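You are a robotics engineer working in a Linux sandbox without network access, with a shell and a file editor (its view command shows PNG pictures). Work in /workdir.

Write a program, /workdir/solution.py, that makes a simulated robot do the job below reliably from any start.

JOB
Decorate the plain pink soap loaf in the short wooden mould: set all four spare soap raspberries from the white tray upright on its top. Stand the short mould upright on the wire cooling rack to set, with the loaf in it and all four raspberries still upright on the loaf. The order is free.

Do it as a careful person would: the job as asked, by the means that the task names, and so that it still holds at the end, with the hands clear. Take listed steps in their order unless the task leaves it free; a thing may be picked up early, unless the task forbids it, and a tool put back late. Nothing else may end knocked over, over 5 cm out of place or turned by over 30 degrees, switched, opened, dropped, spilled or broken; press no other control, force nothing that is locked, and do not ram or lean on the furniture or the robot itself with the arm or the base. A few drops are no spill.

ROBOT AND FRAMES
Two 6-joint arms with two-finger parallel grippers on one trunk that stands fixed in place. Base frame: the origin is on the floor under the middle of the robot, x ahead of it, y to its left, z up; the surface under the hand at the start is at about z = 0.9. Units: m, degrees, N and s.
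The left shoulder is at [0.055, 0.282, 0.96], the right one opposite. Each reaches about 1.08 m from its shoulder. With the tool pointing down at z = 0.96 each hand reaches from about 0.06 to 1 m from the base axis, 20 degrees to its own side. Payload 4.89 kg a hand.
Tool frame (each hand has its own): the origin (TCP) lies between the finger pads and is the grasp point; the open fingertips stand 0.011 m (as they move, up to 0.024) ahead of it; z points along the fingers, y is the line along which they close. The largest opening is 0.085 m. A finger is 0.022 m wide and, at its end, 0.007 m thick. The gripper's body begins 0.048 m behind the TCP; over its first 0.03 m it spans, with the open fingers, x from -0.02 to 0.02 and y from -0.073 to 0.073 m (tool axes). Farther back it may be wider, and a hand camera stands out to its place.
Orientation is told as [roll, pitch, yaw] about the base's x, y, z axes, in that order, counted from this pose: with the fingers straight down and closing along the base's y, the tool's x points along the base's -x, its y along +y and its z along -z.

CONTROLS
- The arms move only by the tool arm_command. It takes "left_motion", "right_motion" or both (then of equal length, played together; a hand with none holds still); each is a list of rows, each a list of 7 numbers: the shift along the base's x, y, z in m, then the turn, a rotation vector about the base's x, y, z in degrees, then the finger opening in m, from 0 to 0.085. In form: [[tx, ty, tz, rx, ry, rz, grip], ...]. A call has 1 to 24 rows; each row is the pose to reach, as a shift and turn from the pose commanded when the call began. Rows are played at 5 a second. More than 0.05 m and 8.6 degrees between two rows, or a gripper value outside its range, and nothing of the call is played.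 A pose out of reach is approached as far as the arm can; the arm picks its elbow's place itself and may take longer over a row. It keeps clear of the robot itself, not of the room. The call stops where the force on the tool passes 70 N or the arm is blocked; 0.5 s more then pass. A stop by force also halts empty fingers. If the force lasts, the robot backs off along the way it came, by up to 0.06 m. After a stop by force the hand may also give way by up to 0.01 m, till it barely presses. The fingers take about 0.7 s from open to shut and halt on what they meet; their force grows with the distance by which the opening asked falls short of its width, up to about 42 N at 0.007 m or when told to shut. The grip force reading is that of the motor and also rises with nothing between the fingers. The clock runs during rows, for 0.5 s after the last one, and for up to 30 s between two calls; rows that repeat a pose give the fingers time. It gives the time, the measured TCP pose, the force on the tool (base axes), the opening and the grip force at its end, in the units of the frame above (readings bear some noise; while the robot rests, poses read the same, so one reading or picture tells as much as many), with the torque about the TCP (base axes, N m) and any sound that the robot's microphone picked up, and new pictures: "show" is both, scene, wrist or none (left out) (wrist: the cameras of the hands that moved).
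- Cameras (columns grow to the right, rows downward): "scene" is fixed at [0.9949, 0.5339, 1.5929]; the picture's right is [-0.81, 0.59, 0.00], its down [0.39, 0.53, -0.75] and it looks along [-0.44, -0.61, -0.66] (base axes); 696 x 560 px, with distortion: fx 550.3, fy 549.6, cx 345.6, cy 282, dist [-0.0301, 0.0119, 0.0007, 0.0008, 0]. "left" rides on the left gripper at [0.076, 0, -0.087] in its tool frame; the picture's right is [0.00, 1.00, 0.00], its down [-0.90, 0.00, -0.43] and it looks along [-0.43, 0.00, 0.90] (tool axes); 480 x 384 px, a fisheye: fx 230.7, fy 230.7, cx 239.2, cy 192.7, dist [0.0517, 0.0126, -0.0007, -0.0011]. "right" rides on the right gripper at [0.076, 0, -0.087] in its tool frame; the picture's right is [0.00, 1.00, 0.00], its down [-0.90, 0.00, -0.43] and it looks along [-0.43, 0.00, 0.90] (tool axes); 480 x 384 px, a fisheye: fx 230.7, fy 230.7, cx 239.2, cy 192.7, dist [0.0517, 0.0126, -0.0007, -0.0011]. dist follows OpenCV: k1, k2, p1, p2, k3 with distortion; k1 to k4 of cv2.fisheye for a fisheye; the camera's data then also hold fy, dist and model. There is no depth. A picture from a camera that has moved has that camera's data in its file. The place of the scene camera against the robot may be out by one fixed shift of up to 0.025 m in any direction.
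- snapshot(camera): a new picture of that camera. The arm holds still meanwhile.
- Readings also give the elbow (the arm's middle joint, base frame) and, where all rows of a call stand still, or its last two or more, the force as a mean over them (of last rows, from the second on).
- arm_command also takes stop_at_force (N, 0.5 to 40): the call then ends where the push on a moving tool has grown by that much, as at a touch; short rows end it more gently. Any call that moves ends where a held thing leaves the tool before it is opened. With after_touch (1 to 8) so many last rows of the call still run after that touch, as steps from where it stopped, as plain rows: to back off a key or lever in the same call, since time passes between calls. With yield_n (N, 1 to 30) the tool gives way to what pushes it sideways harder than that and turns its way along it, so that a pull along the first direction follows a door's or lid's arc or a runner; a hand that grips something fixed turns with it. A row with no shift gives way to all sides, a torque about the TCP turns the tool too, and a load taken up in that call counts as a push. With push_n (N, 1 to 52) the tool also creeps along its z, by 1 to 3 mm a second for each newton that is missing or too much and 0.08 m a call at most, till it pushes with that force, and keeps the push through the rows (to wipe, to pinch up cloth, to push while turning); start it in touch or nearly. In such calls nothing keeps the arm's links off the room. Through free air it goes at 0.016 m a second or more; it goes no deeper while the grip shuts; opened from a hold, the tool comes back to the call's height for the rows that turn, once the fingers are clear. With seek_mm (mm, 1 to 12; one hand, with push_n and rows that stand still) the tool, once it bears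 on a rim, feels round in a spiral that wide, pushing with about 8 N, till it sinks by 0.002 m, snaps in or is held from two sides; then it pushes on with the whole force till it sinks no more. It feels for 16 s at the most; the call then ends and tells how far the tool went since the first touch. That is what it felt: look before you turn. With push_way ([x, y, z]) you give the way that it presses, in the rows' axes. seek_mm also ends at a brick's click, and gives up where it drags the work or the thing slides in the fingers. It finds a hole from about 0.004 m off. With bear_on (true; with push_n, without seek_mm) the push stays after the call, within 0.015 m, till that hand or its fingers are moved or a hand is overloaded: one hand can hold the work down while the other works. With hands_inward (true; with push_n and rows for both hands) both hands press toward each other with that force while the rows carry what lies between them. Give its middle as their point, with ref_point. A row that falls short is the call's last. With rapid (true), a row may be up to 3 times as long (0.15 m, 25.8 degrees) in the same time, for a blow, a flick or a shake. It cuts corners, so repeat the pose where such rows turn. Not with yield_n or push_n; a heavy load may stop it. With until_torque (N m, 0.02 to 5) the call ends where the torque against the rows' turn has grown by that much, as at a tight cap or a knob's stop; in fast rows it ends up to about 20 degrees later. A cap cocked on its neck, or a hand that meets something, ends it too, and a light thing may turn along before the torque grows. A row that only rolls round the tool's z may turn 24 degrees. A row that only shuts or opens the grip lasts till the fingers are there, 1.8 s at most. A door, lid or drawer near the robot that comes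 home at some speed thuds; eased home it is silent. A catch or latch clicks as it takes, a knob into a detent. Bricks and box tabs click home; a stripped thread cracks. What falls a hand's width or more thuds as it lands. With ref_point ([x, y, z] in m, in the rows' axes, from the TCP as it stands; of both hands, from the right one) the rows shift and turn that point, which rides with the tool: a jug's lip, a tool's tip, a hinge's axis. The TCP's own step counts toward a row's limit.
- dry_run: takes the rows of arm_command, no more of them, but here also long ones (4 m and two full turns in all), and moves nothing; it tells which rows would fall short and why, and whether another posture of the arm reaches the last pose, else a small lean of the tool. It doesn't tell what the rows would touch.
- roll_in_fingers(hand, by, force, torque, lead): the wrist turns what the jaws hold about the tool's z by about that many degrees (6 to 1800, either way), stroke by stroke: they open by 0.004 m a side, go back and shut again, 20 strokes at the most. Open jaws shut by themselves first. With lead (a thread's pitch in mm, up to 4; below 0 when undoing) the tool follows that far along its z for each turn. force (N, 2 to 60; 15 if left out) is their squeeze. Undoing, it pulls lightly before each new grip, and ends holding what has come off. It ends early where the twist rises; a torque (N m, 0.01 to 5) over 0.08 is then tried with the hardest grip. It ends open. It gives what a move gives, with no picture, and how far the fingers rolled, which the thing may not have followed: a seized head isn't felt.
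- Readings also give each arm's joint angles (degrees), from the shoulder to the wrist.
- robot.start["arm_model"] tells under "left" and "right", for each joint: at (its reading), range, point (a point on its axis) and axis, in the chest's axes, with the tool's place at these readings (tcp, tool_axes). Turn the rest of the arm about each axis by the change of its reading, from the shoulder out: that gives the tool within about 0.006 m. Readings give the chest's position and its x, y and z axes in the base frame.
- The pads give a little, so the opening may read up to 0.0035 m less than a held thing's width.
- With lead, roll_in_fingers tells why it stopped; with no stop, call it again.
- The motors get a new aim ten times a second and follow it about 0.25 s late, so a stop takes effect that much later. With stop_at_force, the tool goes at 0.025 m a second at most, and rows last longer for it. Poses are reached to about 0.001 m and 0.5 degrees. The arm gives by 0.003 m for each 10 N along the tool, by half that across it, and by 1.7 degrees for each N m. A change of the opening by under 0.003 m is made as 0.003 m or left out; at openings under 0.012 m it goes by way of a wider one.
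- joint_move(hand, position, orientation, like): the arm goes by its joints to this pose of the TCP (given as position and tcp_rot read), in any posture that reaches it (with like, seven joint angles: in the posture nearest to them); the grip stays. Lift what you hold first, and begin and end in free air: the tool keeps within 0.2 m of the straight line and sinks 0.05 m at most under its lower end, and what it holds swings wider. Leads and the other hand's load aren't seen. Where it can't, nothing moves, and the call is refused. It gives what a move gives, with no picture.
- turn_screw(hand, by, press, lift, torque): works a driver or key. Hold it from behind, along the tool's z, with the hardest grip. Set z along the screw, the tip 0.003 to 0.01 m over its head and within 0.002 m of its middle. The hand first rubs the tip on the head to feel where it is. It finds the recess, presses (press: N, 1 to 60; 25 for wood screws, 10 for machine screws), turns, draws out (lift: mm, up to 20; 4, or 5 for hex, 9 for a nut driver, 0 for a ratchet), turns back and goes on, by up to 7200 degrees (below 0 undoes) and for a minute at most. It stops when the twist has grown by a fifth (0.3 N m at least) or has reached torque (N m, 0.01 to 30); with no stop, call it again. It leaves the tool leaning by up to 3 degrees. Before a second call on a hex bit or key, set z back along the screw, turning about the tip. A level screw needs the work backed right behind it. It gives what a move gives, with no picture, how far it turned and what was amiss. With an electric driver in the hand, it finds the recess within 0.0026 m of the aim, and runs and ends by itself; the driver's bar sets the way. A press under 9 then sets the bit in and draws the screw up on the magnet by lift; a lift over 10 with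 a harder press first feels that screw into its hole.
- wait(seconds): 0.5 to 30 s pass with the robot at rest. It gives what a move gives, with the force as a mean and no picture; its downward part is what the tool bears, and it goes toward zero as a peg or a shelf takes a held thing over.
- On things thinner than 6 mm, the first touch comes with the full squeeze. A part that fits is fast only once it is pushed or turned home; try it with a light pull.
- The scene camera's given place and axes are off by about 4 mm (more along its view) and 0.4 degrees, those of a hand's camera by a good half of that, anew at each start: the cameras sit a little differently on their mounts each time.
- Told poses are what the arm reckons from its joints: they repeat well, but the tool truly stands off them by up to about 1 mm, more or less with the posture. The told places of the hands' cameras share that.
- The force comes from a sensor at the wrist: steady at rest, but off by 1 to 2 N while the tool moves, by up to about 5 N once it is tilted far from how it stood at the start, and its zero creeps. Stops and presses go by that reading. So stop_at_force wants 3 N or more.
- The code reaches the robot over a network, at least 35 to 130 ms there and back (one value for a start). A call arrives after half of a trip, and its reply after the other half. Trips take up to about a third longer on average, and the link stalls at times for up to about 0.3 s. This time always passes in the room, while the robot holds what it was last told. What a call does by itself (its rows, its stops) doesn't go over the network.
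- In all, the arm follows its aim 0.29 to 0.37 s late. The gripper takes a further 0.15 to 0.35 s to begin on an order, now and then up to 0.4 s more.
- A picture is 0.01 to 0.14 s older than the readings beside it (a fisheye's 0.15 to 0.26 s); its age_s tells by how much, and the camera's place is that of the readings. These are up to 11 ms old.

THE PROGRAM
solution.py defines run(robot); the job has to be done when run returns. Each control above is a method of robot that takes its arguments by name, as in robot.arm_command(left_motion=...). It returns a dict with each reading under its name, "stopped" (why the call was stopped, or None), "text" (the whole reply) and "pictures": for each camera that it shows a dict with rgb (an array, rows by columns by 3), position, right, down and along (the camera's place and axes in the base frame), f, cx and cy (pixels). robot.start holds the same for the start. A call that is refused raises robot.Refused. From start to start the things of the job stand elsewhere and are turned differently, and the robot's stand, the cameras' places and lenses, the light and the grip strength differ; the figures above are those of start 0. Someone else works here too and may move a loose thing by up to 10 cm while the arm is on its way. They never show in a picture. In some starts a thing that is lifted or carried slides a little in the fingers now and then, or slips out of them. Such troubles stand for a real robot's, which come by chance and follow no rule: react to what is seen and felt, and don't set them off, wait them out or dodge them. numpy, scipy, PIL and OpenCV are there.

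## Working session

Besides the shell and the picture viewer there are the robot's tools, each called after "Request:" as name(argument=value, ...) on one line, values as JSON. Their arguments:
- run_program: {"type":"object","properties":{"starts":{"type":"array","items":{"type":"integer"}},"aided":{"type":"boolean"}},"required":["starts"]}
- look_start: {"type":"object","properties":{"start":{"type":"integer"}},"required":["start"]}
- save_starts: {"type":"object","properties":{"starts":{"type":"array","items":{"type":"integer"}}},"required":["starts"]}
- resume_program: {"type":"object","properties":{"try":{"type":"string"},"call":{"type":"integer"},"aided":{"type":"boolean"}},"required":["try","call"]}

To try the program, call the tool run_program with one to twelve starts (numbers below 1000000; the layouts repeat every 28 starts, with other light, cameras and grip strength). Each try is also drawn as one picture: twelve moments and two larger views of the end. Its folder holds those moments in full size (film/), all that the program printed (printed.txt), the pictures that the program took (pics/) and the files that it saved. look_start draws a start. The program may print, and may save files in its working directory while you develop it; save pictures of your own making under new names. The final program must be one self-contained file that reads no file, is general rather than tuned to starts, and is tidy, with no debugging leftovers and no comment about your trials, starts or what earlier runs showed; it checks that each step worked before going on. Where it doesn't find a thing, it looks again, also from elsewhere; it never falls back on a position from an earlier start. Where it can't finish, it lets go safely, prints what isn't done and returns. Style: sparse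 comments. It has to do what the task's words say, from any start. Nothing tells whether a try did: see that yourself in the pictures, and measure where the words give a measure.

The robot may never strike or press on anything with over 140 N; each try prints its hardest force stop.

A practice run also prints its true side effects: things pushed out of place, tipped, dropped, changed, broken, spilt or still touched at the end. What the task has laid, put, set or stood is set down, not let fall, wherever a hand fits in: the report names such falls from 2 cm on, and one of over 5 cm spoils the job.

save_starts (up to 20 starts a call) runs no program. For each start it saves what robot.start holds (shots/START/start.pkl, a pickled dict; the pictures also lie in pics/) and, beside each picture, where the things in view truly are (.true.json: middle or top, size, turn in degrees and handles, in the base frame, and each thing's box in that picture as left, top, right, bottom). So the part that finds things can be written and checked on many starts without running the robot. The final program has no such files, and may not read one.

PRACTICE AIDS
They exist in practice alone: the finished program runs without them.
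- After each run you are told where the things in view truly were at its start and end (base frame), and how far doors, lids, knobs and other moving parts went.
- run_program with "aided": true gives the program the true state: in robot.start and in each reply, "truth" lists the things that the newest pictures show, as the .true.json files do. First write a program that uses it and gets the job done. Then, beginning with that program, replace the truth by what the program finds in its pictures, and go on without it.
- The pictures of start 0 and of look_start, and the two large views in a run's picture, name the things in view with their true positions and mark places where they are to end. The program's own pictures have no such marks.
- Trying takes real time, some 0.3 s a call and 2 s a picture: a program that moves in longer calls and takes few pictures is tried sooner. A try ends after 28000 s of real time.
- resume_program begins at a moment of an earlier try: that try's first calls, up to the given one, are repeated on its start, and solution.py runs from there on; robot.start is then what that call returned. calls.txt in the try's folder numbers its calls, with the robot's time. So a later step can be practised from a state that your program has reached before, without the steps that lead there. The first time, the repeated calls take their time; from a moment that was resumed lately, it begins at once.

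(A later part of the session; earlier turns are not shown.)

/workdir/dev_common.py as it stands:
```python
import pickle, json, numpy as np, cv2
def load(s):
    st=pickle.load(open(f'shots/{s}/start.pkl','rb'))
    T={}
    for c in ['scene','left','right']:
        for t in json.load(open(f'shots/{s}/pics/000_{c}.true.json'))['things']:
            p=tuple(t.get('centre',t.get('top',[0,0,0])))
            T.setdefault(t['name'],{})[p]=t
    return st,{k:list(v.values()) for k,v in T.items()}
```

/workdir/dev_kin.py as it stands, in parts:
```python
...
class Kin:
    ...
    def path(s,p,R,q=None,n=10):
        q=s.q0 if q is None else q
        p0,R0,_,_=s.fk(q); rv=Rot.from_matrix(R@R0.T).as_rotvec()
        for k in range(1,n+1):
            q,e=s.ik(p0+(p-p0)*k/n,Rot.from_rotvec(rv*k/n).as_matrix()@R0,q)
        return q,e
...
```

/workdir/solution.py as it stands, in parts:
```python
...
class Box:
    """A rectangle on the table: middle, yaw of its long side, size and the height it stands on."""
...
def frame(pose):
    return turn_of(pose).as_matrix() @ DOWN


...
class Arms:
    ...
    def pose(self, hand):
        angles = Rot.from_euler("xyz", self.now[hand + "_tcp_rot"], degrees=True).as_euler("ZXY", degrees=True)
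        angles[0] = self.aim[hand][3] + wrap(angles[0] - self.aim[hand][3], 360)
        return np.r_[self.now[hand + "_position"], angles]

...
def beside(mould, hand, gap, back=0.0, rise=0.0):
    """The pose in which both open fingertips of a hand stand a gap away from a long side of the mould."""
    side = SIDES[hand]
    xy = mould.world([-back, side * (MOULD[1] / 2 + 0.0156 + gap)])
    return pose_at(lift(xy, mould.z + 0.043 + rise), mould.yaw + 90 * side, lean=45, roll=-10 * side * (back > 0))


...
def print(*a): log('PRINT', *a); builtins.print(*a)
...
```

```bash
cd /workdir && sed -n 1,110p runs/010_start0/log.txt | cut -c1-230
```

```text
    find_rack [ 0.3562 -0.2872] yaw 83.5 z 0.9180 0.77
1 t=3.1 move<travel<survey l [0.7202, 0.17, 1.2004] [0.3, -20.0, 0.0] F [-0.7, -0.3, 0.0] w 0.0853 
1 t=3.1 move<travel<survey r [0.4318, -0.2958, 1.253] [0.0, 0.1, -6.2] F [0.2, 0.2, -0.2] w 0.0853 
2 snap left look<survey<step
3 snap right look<survey<step
    find_rack [ 0.3522 -0.2868] yaw 83.5 z 0.9180 1.00
    find_mould None
    find_mould None
4 t=5.9 move<travel<survey l [0.6196, 0.3505, 1.1997] [-0.3, -19.8, 0.1] F [-0.1, -0.5, 0.1] w 0.0853 
4 t=5.9 move<travel<survey r [0.428, -0.2955, 1.253] [0.1, 0.1, -6.7] F [0.0, -0.5, -0.3] w 0.0853 
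5 snap left look<survey<step
6 snap right look<survey<step
    find_rack [ 0.3522 -0.2868] yaw 83.5 z 0.9180 1.00
    find_mould [0.9082 0.174 ] yaw 4.9 z 0.8938 0.58
    find_mould None
7 dry right hand would fall short: row 10, 11, 12 (row 10: joint 3 at its end (1 is at the shoulder); short by 0.012 m and 0.0 degrees; no clear posture rea
8 dry every row is in reach
9 dry every row is in reach
10 t=11.8 move<travel<come_beside l [0.89, 0.2716, 1.0584] [0.0, 42.5, 91.4] F [-0.8, -0.4, 0.0] w 0.0853 
11 t=13.3 move<travel<come_beside l [0.9004, 0.2691, 1.0522] [-0.1, 45.0, 95.0] F [-0.4, -0.2, -0.5] w 0.0853 
12 snap left look<come_beside<move_mould
    find_mould [0.9052 0.1792] yaw 4.0 z 0.9048 0.90
13 t=16.9 move<come_beside<move_mould l [0.8988, 0.2748, 0.9884] [0.0, 45.1, 94.0] F [0.0, -0.4, 0.1] w 0.0853 
14 snap left look<come_beside<move_mould
    find_mould [0.905  0.1791] yaw 4.1 z 0.9033 1.00
15 t=19.7 move<come_beside<move_mould l [0.8982, 0.2749, 0.9429] [0.0, 45.1, 94.0] F [-0.1, -0.7, 0.1] w 0.0853 
16 snap left look<come_beside<move_mould
    find_mould [0.9049 0.1794] yaw 4.0 z 0.9033 1.00
17 t=24.2 move<move_mould<step l [0.9035, 0.1932, 0.9434] [0.0, 45.1, 94.0] F [0.1, 1.9, -0.2] w 0.0853 
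18 t=25.9 move<leave_mould<move_mould l [0.9019, 0.227, 0.9432] [0.0, 45.1, 94.0] F [0.2, -1.2, -0.7] w 0.0853 
19 t=27.9 move<leave_mould<move_mould l [0.9018, 0.2273, 1.0531] [0.0, 45.0, 94.0] F [0.1, -0.6, -0.9] w 0.0853 
20 t=33.5 move<travel<come_beside l [0.8897, 0.2241, 1.0529] [-13.9, 44.2, 84.2] F [0.2, -0.1, -0.2] w 0.0853 
20 t=33.5 move<travel<come_beside r [0.9028, 0.0335, 1.053] [13.6, 43.9, -76.4] F [2.3, 0.0, -0.8] w 0.0853 
21 snap left look<come_beside<move_mould
    find_mould [0.9082 0.1277] yaw 3.9 z 0.9047 0.94
22 t=37.1 move<come_beside<move_mould l [0.8893, 0.2225, 0.9883] [-13.9, 44.2, 84.2] F [-0.1, -0.4, 0.2] w 0.0853 
22 t=37.1 move<come_beside<move_mould r [0.9026, 0.0318, 0.9881] [14.2, 44.3, -76.0] F [2.3, -0.3, 0.0] w 0.0853 
23 snap left look<come_beside<move_mould
    find_mould [0.9083 0.1277] yaw 3.9 z 0.9038 1.00
24 t=39.9 move<come_beside<move_mould l [0.8899, 0.222, 0.9428] [-14.2, 43.8, 84.0] F [0.1, -0.7, 0.4] w 0.0853 
24 t=39.9 move<come_beside<move_mould r [0.9022, 0.0316, 0.9426] [14.2, 44.3, -76.0] F [2.0, 0.0, 0.4] w 0.0853 
25 snap left look<come_beside<move_mould
    find_mould [0.9081 0.128 ] yaw 3.9 z 0.9030 1.00
26 t=42.3 move<move_mould<step l [0.8921, 0.1917, 0.9427] [-13.7, 44.0, 84.2] F [-0.1, 7.2, -0.9] w 0.0853 
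26 t=42.3 move<move_mould<step r [0.9016, 0.0618, 0.9432] [13.5, 43.8, -76.8] F [2.2, -8.1, -0.1] w 0.0853 
27 t=43.4 move<move_mould<step l [0.893, 0.1917, 0.9426] [-13.7, 43.9, 84.3] F [-1.4, 17.8, -0.5] w 0.0856 
27 t=43.4 move<move_mould<step r [0.9025, 0.062, 0.9437] [13.5, 43.6, -76.9] F [0.9, -18.9, -0.9] w 0.0856 
28 t=44.5 move<move_mould<step l [0.8931, 0.1917, 0.9426] [-13.7, 43.8, 84.3] F [0.0, 21.4, -0.7] w 0.0856 
28 t=44.5 move<move_mould<step r [0.9028, 0.0621, 0.9437] [13.5, 43.6, -76.9] F [0.7, -23.4, -0.6] w 0.0856 
29 t=46.8 move_mould<step<_run_code l [0.8934, 0.1918, 0.9867] [-13.4, 43.7, 84.7] F [0.9, 22.6, -4.8] w 0.0856 
29 t=46.8 move_mould<step<_run_code r [0.9036, 0.0622, 0.9851] [13.1, 43.4, -77.0] F [1.6, -23.6, -5.2] w 0.0856 
30 t=52.3 move_mould<step<_run_code l [0.604, 0.1914, 0.9872] [-13.5, 43.6, 84.6] F [-0.1, 30.8, -4.8] w 0.0856 
30 t=52.3 move_mould<step<_run_code r [0.614, 0.0624, 0.9866] [13.2, 43.3, -77.1] F [3.4, -30.7, -5.2] w 0.0856 
31 t=56.1 move_mould<step<_run_code l [0.4758, 0.1917, 0.9876] [-13.4, 43.6, 84.6] F [-0.1, 33.2, -4.0] w 0.0856 
31 t=56.1 move_mould<step<_run_code r [0.4857, 0.0624, 0.987] [13.1, 43.3, -77.2] F [3.0, -34.2, -4.9] w 0.0856 
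32 t=61.6 move_mould<step<_run_code l [0.3936, -0.0749, 0.9853] [-13.3, 43.5, 78.2] F [1.5, 37.9, -6.5] w 0.0856 
32 t=61.6 move_mould<step<_run_code r [0.3874, -0.204, 0.9894] [13.9, 43.4, -83.2] F [1.6, -38.2, -2.7] w 0.0856 
33 t=65.8 move_mould<step<_run_code l [0.35, -0.221, 0.9853] [-13.6, 43.6, 74.5] F [6.7, 36.3, -6.5] w 0.0856 ['the right upper arm leant on something, up to 7 N']
33 t=65.8 move_mould<step<_run_code r [0.336, -0.3496, 0.991] [14.1, 42.9, -86.7] F [1.8, -34.1, -3.0] w 0.086 ['the right upper arm leant on something, up to 7 N']
34 t=67.7 move_mould<step<_run_code l [0.3502, -0.2209, 0.9646] [-13.0, 43.7, 75.2] F [7.1, 32.4, -6.3] w 0.0856 ['the right upper arm leant on something, up to 12 N']
34 t=67.7 move_mould<step<_run_code r [0.3351, -0.3492, 0.9709] [14.1, 43.2, -86.7] F [-0.6, -32.6, 0.3] w 0.0863 ['the right upper arm leant on something, up to 12 N']
35 t=68.8 move<set_mould_down<move_mould l [0.3503, -0.2214, 0.9624] [-13.0, 43.7, 75.2] F [6.8, 33.4, -5.7] w 0.0856 ['the right upper arm leant on something, up to 7 N']
35 t=68.8 move<set_mould_down<move_mould r [0.335, -0.3497, 0.9677] [14.1, 43.3, -86.8] F [-0.7, -32.6, 0.1] w 0.0863 ['the right upper arm leant on something, up to 7 N']
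36 t=69.8 move<set_mould_down<move_mould l [0.35, -0.2212, 0.9612] [-13.6, 43.9, 74.8] F [5.9, 32.8, -1.3] w 0.086 ['the right upper arm leant on something, up to 4 N']
36 t=69.8 move<set_mould_down<move_mould r [0.335, -0.3495, 0.9675] [14.6, 43.1, -86.3] F [-0.7, -32.5, 0.4] w 0.0863 ['the right upper arm leant on something, up to 4 N']
37 t=70.7 move<set_mould_down<move_mould l [0.3501, -0.221, 0.9603] [-14.2, 44.1, 74.5] F [5.5, 33.3, 2.1] w 0.086 ['the right upper arm leant on something, up to 4 N']
37 t=70.7 move<set_mould_down<move_mould r [0.335, -0.3494, 0.9674] [15.1, 43.0, -85.9] F [-1.0, -32.2, 0.1] w 0.0863 ['the right upper arm leant on something, up to 4 N']
38 t=71.6 move<leave_mould<set_mould_down l [0.3502, -0.2191, 0.9605] [-14.2, 44.1, 74.1] F [6.3, 22.3, 1.9] w 0.0856 ['the right upper arm leant on something, up to 4 N']
38 t=71.6 move<leave_mould<set_mould_down r [0.3348, -0.3478, 0.9671] [14.8, 43.2, -86.2] F [-0.5, -26.9, -0.6] w 0.0863 ['the right upper arm leant on something, up to 4 N']
PRINT Trouble: the left hand fell short of its goal
39 t=73.2 move<travel<recover l [0.3499, -0.2184, 1.0356] [-13.6, 43.8, 74.5] F [3.3, 24.1, -6.5] w 0.0856 ['the right upper arm leant on something, up to 8 N']
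39 t=73.2 move<travel<recover r [0.3344, -0.3471, 1.0394] [13.7, 43.3, -87.2] F [-1.0, -24.1, -3.8] w 0.0863 ['the right upper arm leant on something, up to 8 N']
40 t=74.3 move<travel<recover l [0.3501, -0.2195, 1.0406] [-14.3, 44.1, 73.9] F [3.1, 24.6, -5.0] w 0.0856 
40 t=74.3 move<travel<recover r [0.3348, -0.348, 1.0395] [14.7, 43.3, -86.2] F [-1.5, -25.3, -4.7] w 0.0863 
41 t=75.9 move<travel<survey l [0.376, -0.1961, 1.0557] [-12.7, 39.8, 68.8] F [-0.2, -0.6, -0.3] w 0.0853 ['stopped in row 5 (right hand): the held thing left the tool; the commanded pose is now the measured one']
41 t=75.9 move<travel<survey r [0.3426, -0.3359, 1.0559] [12.9, 40.6, -80.9] F [1.6, 0.0, 0.2] w 0.0853 ['stopped in row 5 (right hand): the held thing left the tool; the commanded pose is now the measured one']
PRINT Trouble: a move stopped: stopped in row 5 (right hand): the held thing left the tool; the commanded pose is now the measured one
42 t=81.4 move<travel<survey l [0.7203, 0.17, 1.1998] [-0.1, -19.9, -0.1] F [-0.8, -0.6, -0.1] w 0.0853 
42 t=81.4 move<travel<survey r [0.4271, -0.2956, 1.2524] [-0.1, -0.1, -6.4] F [-0.9, -0.8, -0.5] w 0.0853 
43 snap left look<survey<step
44 snap right look<survey<step
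    find_rack [ 0.376 -0.298] yaw -90.0 z 0.9180 1.00
    find_mould None
    find_mould [ 0.388  -0.2732] yaw -9.1 z 0.9131 1.00
45 dry every row is in reach
46 dry every row is in reach
47 t=87.2 move<travel<come_beside l [0.3924, -0.1747, 1.0717] [-13.4, 43.5, 71.3] F [0.7, -0.1, -0.5] w 0.0853 
47 t=87.2 move<travel<come_beside r [0.3622, -0.3654, 1.0722] [14.0, 44.1, -89.0] F [2.0, -0.3, 1.0] w 0.0853 
48 t=88.3 move<travel<come_beside l [0.3915, -0.1773, 1.071] [-14.0, 44.3, 70.8] F [0.0, 0.0, -0.4] w 0.0853 
48 t=88.3 move<travel<come_beside r [0.3606, -0.3654, 1.0712] [14.0, 44.1, -89.5] F [1.9, -0.9, 0.5] w 0.0853 
49 snap left look<come_beside<move_mould
    find_mould [ 0.3877 -0.2744] yaw -9.2 z 0.9230 0.92
50 t=92.0 move<come_beside<move_mould l [0.3913, -0.1778, 1.0056] [-14.0, 44.3, 70.8] F [0.5, 0.0, 0.0] w 0.0853 
50 t=92.0 move<come_beside<move_mould r [0.3601, -0.3669, 1.0061] [14.0, 44.1, -89.4] F [2.5, -0.8, 0.6] w 0.0853 
51 snap left look<come_beside<move_mould
    find_mould [ 0.3875 -0.2741] yaw -9.2 z 0.9219 1.00
52 t=94.8 move<come_beside<move_mould l [0.3906, -0.1783, 0.9613] [-14.2, 43.9, 71.1] F [0.2, -0.4, -0.4] w 0.0853 
52 t=94.8 move<come_beside<move_mould r [0.3609, -0.3665, 0.9611] [14.0, 44.2, -88.9] F [2.2, -0.9, 0.4] w 0.0853 
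53 snap left look<come_beside<move_mould
    find_mould [ 0.388  -0.2734] yaw -9.0 z 0.9217 1.00
54 t=97.1 move<move_mould<step l [0.3866, -0.2073, 0.9612] [-13.8, 44.2, 71.2] F [1.9, 10.5, -0.8] w 0.0856 
54 t=97.1 move<move_mould<step r [0.3664, -0.336, 0.9609] [13.8, 43.9, -89.5] F [0.3, -13.4, -2.5] w 0.0856 
55 t=98.3 move<move_mould<step l [0.3876, -0.2074, 0.9614] [-13.8, 44.0, 71.3] F [3.6, 27.5, -0.8] w 0.0856 
55 t=98.3 move<move_mould<step r [0.3672, -0.3355, 0.9615] [13.8, 43.6, -89.5] F [-2.0, -29.6, -3.0] w 0.0856 
56 t=100.4 move_mould<step<_run_code l [0.3882, -0.2067, 0.9852] [-13.5, 43.8, 71.5] F [3.6, 28.2, -6.6] w 0.0856 
56 t=100.4 move_mould<step<_run_code r [0.3672, -0.3351, 0.9884] [13.7, 43.6, -89.6] F [-0.8, -29.0, -3.5] w 0.0856 
57 t=102.1 move_mould<step<_run_code l [0.3794, -0.2071, 0.9857] [-13.5, 43.8, 71.5] F [4.3, 27.5, -6.0] w 0.0856 
57 t=102.1 move_mould<step<_run_code r [0.3581, -0.3351, 0.989] [13.7, 43.6, -89.6] F [-0.9, -28.4, -3.5] w 0.0856 
58 t=105.0 move_mould<step<_run_code l [0.3657, -0.2331, 0.9845] [-13.1, 43.7, 80.9] F [0.2, 28.1, -6.0] w 0.0856 
58 t=105.0 move_mould<step<_run_code r [0.365, -0.363, 0.9885] [13.6, 43.4, -80.6] F [2.4, -26.9, -4.1] w 0.0856 
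```

View /workdir/runs/010_start0/film.png

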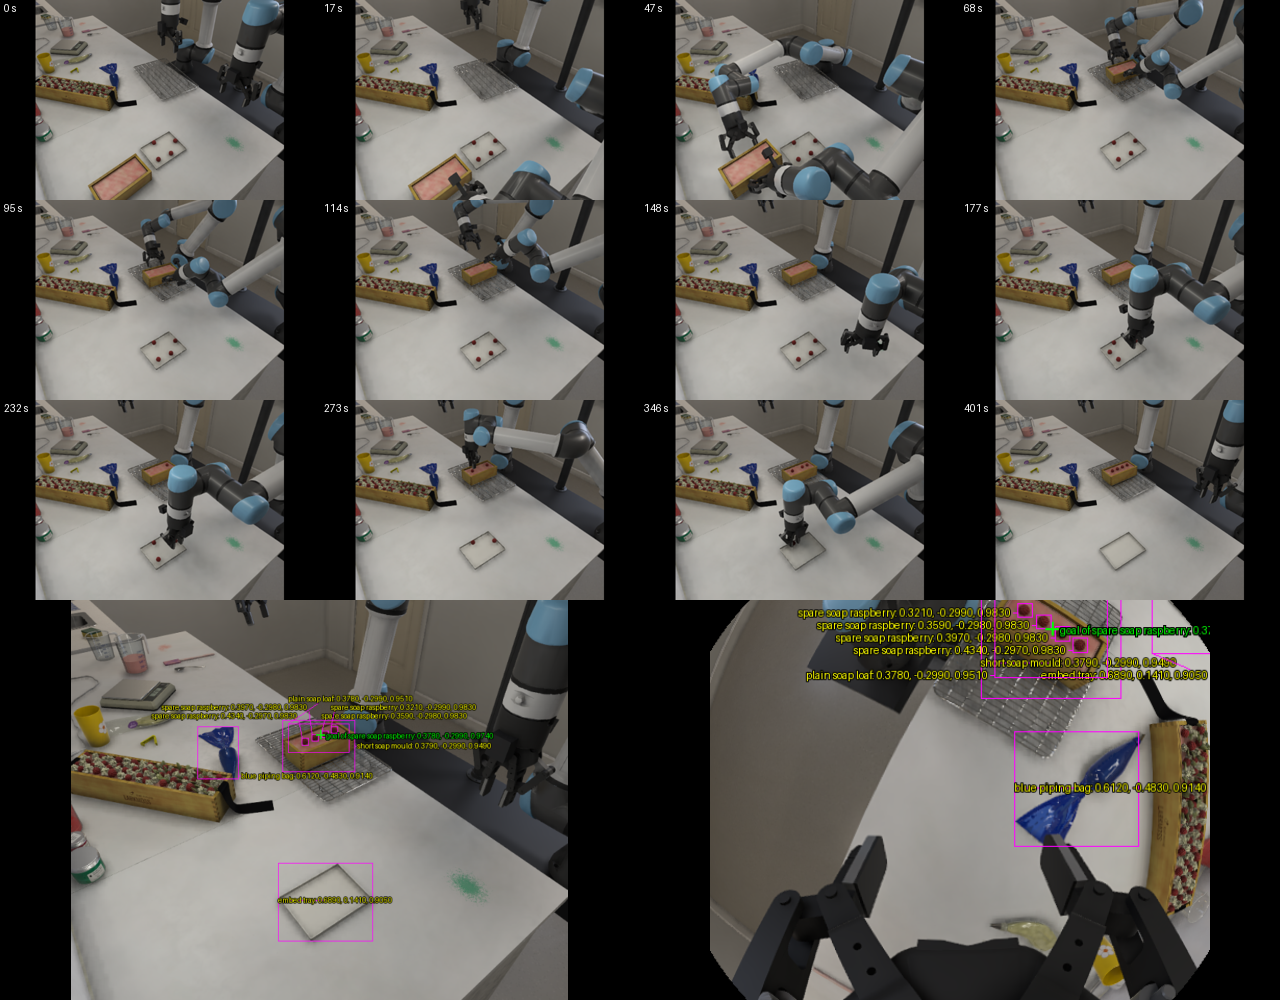

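```bash
cd /workdir && sed -n 36,41p runs/010_start0/calls.txt; grep -n -B6 -A8 "held thing" runs/010_start21/log.txt | cut -c1-250 | head -40; grep -n "leant" runs/010_start21/log.txt | wc -l;  grep -n "leant" runs/010_start0/log.txt | cut -c1-60 | tail -8; ls runs/010_start0/film; cat > t10.py <<'E'
from dev_kin import *
import solution as S
st,T=load(0); K=Kin(st['arm_model']['right'])
np.set_printoptions(precision=3,suppress=True)
print(np.array(st['arm_model']['right']['point'])+[0,0,.96]); print(np.array(st['arm_model']['right']['axis']))
def q(pose):
    qq,e=K.path(pose[:3],S.frame(pose)); return np.degrees(qq).round(), round(e,3)
print('rest',q(S.RIGHT_REST))
for c,yaw in (((0.353,-0.288),-7),((0.379,-0.299),0),((0.362,-0.271),13),((0.364,-0.2),-7),((0.37,-0.15),-7),((0.348,-0.15),0),((0.35,-0.076),0),((0.348,-0.06),0)):
    m=S.Box(c,yaw,S.MOULD,0.918); print(c,q(S.beside(m,'right',0,0.012)),q(S.beside(m,'right',0.035,0.012))[0][0],q(S.beside(m,'right',0.035,0.0))[0][0])
E
python t10.py; rm -f log.txt
```

```text
36 69.8 s arm_command
37 70.7 s arm_command
38 71.6 s arm_command
39 73.2 s arm_command
40 74.3 s arm_command
41 75.9 s arm_command
43-22 t=44.4 move<set_mould_down<move_mould l [0.3315, -0.216, 0.9624] [-13.9, 43.6, 94.5] F [-4.1, 31.4, -4.5] w 0.0861 
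44-22 t=44.4 move<set_mould_down<move_mould r [0.3636, -0.3411, 0.9666] [14.1, 43.5, -65.6] F [8.4, -36.0, -0.9] w 0.0861 
45-23 t=45.5 move<set_mould_down<move_mould l [0.3313, -0.2163, 0.9616] [-14.4, 43.8, 93.8] F [-5.1, 31.8, 0.8] w 0.0861 
46-23 t=45.5 move<set_mould_down<move_mould r [0.3638, -0.3412, 0.9636] [14.5, 43.5, -65.5] F [11.2, -36.6, -1.0] w 0.0864 
47-24 t=46.6 move<set_mould_down<move_mould l [0.3308, -0.2168, 0.9609] [-14.4, 44.1, 93.7] F [-7.0, 29.9, 5.2] w 0.0864 
48-24 t=46.6 move<set_mould_down<move_mould r [0.3633, -0.3411, 0.9622] [14.6, 43.6, -65.4] F [11.1, -36.3, 4.7] w 0.0864 
49:25 t=47.9 move<leave_mould<set_mould_down l [0.3252, -0.1934, 0.9593] [-14.3, 44.3, 93.7] F [2.2, -0.5, 0.1] w 0.0853 ['stopped in row 4 (right hand): the held thing left the tool; the commanded pose is now the measured one']
50:25 t=47.9 move<leave_mould<set_mould_down r [0.3684, -0.362, 0.9586] [14.1, 44.3, -65.9] F [2.6, -3.7, 2.0] w 0.0853 ['stopped in row 4 (right hand): the held thing left the tool; the commanded pose is now the measured one']
51:PRINT Trouble: a move stopped: stopped in row 4 (right hand): the held thing left the tool; the commanded pose is now the measured one
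52-26 t=49.6 move<travel<recover l [0.3249, -0.1938, 1.0401] [-14.2, 44.2, 93.8] F [1.5, -0.2, 0.1] w 0.0853 
53-26 t=49.6 move<travel<recover r [0.3677, -0.3622, 1.0405] [14.0, 44.2, -65.9] F [2.6, -4.2, 1.6] w 0.0853 
54-27 t=50.7 move<travel<recover l [0.3251, -0.1926, 1.0401] [-14.3, 44.2, 93.8] F [1.7, 0.1, 0.2] w 0.0853 
55-27 t=50.7 move<travel<recover r [0.3692, -0.3618, 1.0396] [14.0, 44.3, -65.9] F [2.6, -4.4, 1.8] w 0.0853 
56-28 t=56.1 move<travel<survey l [0.6892, 0.141, 1.1872] [-0.8, -14.5, 8.4] F [0.6, 0.1, 0.1] w 0.0853 
57-28 t=56.1 move<travel<survey r [0.4266, -0.2649, 1.236] [0.8, 3.6, 7.0] F [-0.3, 0.1, 0.3] w 0.0853 
58-29 t=58.0 move<travel<survey l [0.7198, 0.1702, 1.1997] [0.0, -19.9, 0.2] F [0.6, -0.3, 0.1] w 0.0853 
59-29 t=58.0 move<travel<survey r [0.4317, -0.2568, 1.2535] [0.0, 0.2, 13.9] F [0.0, -0.1, -0.3] w 0.0853 
0
64:36 t=69.8 move<set_mould_down<move_mould l [0.35, -0.2212
65:36 t=69.8 move<set_mould_down<move_mould r [0.335, -0.349
66:37 t=70.7 move<set_mould_down<move_mould l [0.3501, -0.22
67:37 t=70.7 move<set_mould_down<move_mould r [0.335, -0.349
68:38 t=71.6 move<leave_mould<set_mould_down l [0.3502, -0.2
69:38 t=71.6 move<leave_mould<set_mould_down r [0.3348, -0.3
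71:39 t=73.2 move<travel<recover l [0.3499, -0.2184, 1.0356]
72:39 t=73.2 move<travel<recover r [0.3344, -0.3471, 1.0394]
00_0s.png
01_17s.png
02_47s.png
03_68s.png
04_95s.png
05_114s.png
06_148s.png
07_177s.png
08_232s.png
09_273s.png
10_346s.png
11_401s.png
[[ 0.06  -0.42   0.96 ]
 [ 0.01  -0.291  0.96 ]
 [ 0.01  -0.291  0.96 ]
 [ 0.052 -0.415  1.385]
 [ 0.412 -0.275  1.454]
 [ 0.366 -0.157  1.454]
 [ 0.459 -0.12   1.353]]
[[ 0.     0.     1.   ]
 [-0.364  0.931  0.   ]
 [ 0.     0.     0.   ]
 [-0.364  0.931  0.   ]
 [ 0.364 -0.931  0.   ]
 [-0.931 -0.364 -0.   ]
 [ 0.     0.    -1.   ]]
rest (array([-54.,  -7.,  78.,  56.,  88.,   6.]), np.float64(0.0))
(0.353, -0.288) (array([-57., -37., 144.,  73.,  57.,  25.]), np.float64(0.0)) -63.0 -55.0
(0.379, -0.299) (array([-49., -24., 139.,  82.,  56.,  26.]), np.float64(0.0)) -54.0 -48.0
(0.362, -0.271) (array([-40., -18., 135.,  81.,  59.,  22.]), np.float64(0.0)) -44.0 -38.0
(0.364, -0.2) (array([-37., -40., 148.,  88.,  48.,  48.]), np.float64(0.0)) -46.0 -40.0
(0.37, -0.15) (array([-24., -37., 151., 106.,  45.,  66.]), np.float64(0.0)) -33.0 -29.0
(0.348, -0.15) (array([-25., -36., 148.,  97.,  46.,  55.]), np.float64(0.0)) -33.0 -28.0
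(0.35, -0.076) (array([ -6., -27., 150., 127.,  44.,  81.]), np.float64(0.0)) -15.0 -13.0
(0.348, -0.06) (array([ -3., -24., 150., 133.,  45.,  86.]), np.float64(0.0)) -11.0 -9.0
```

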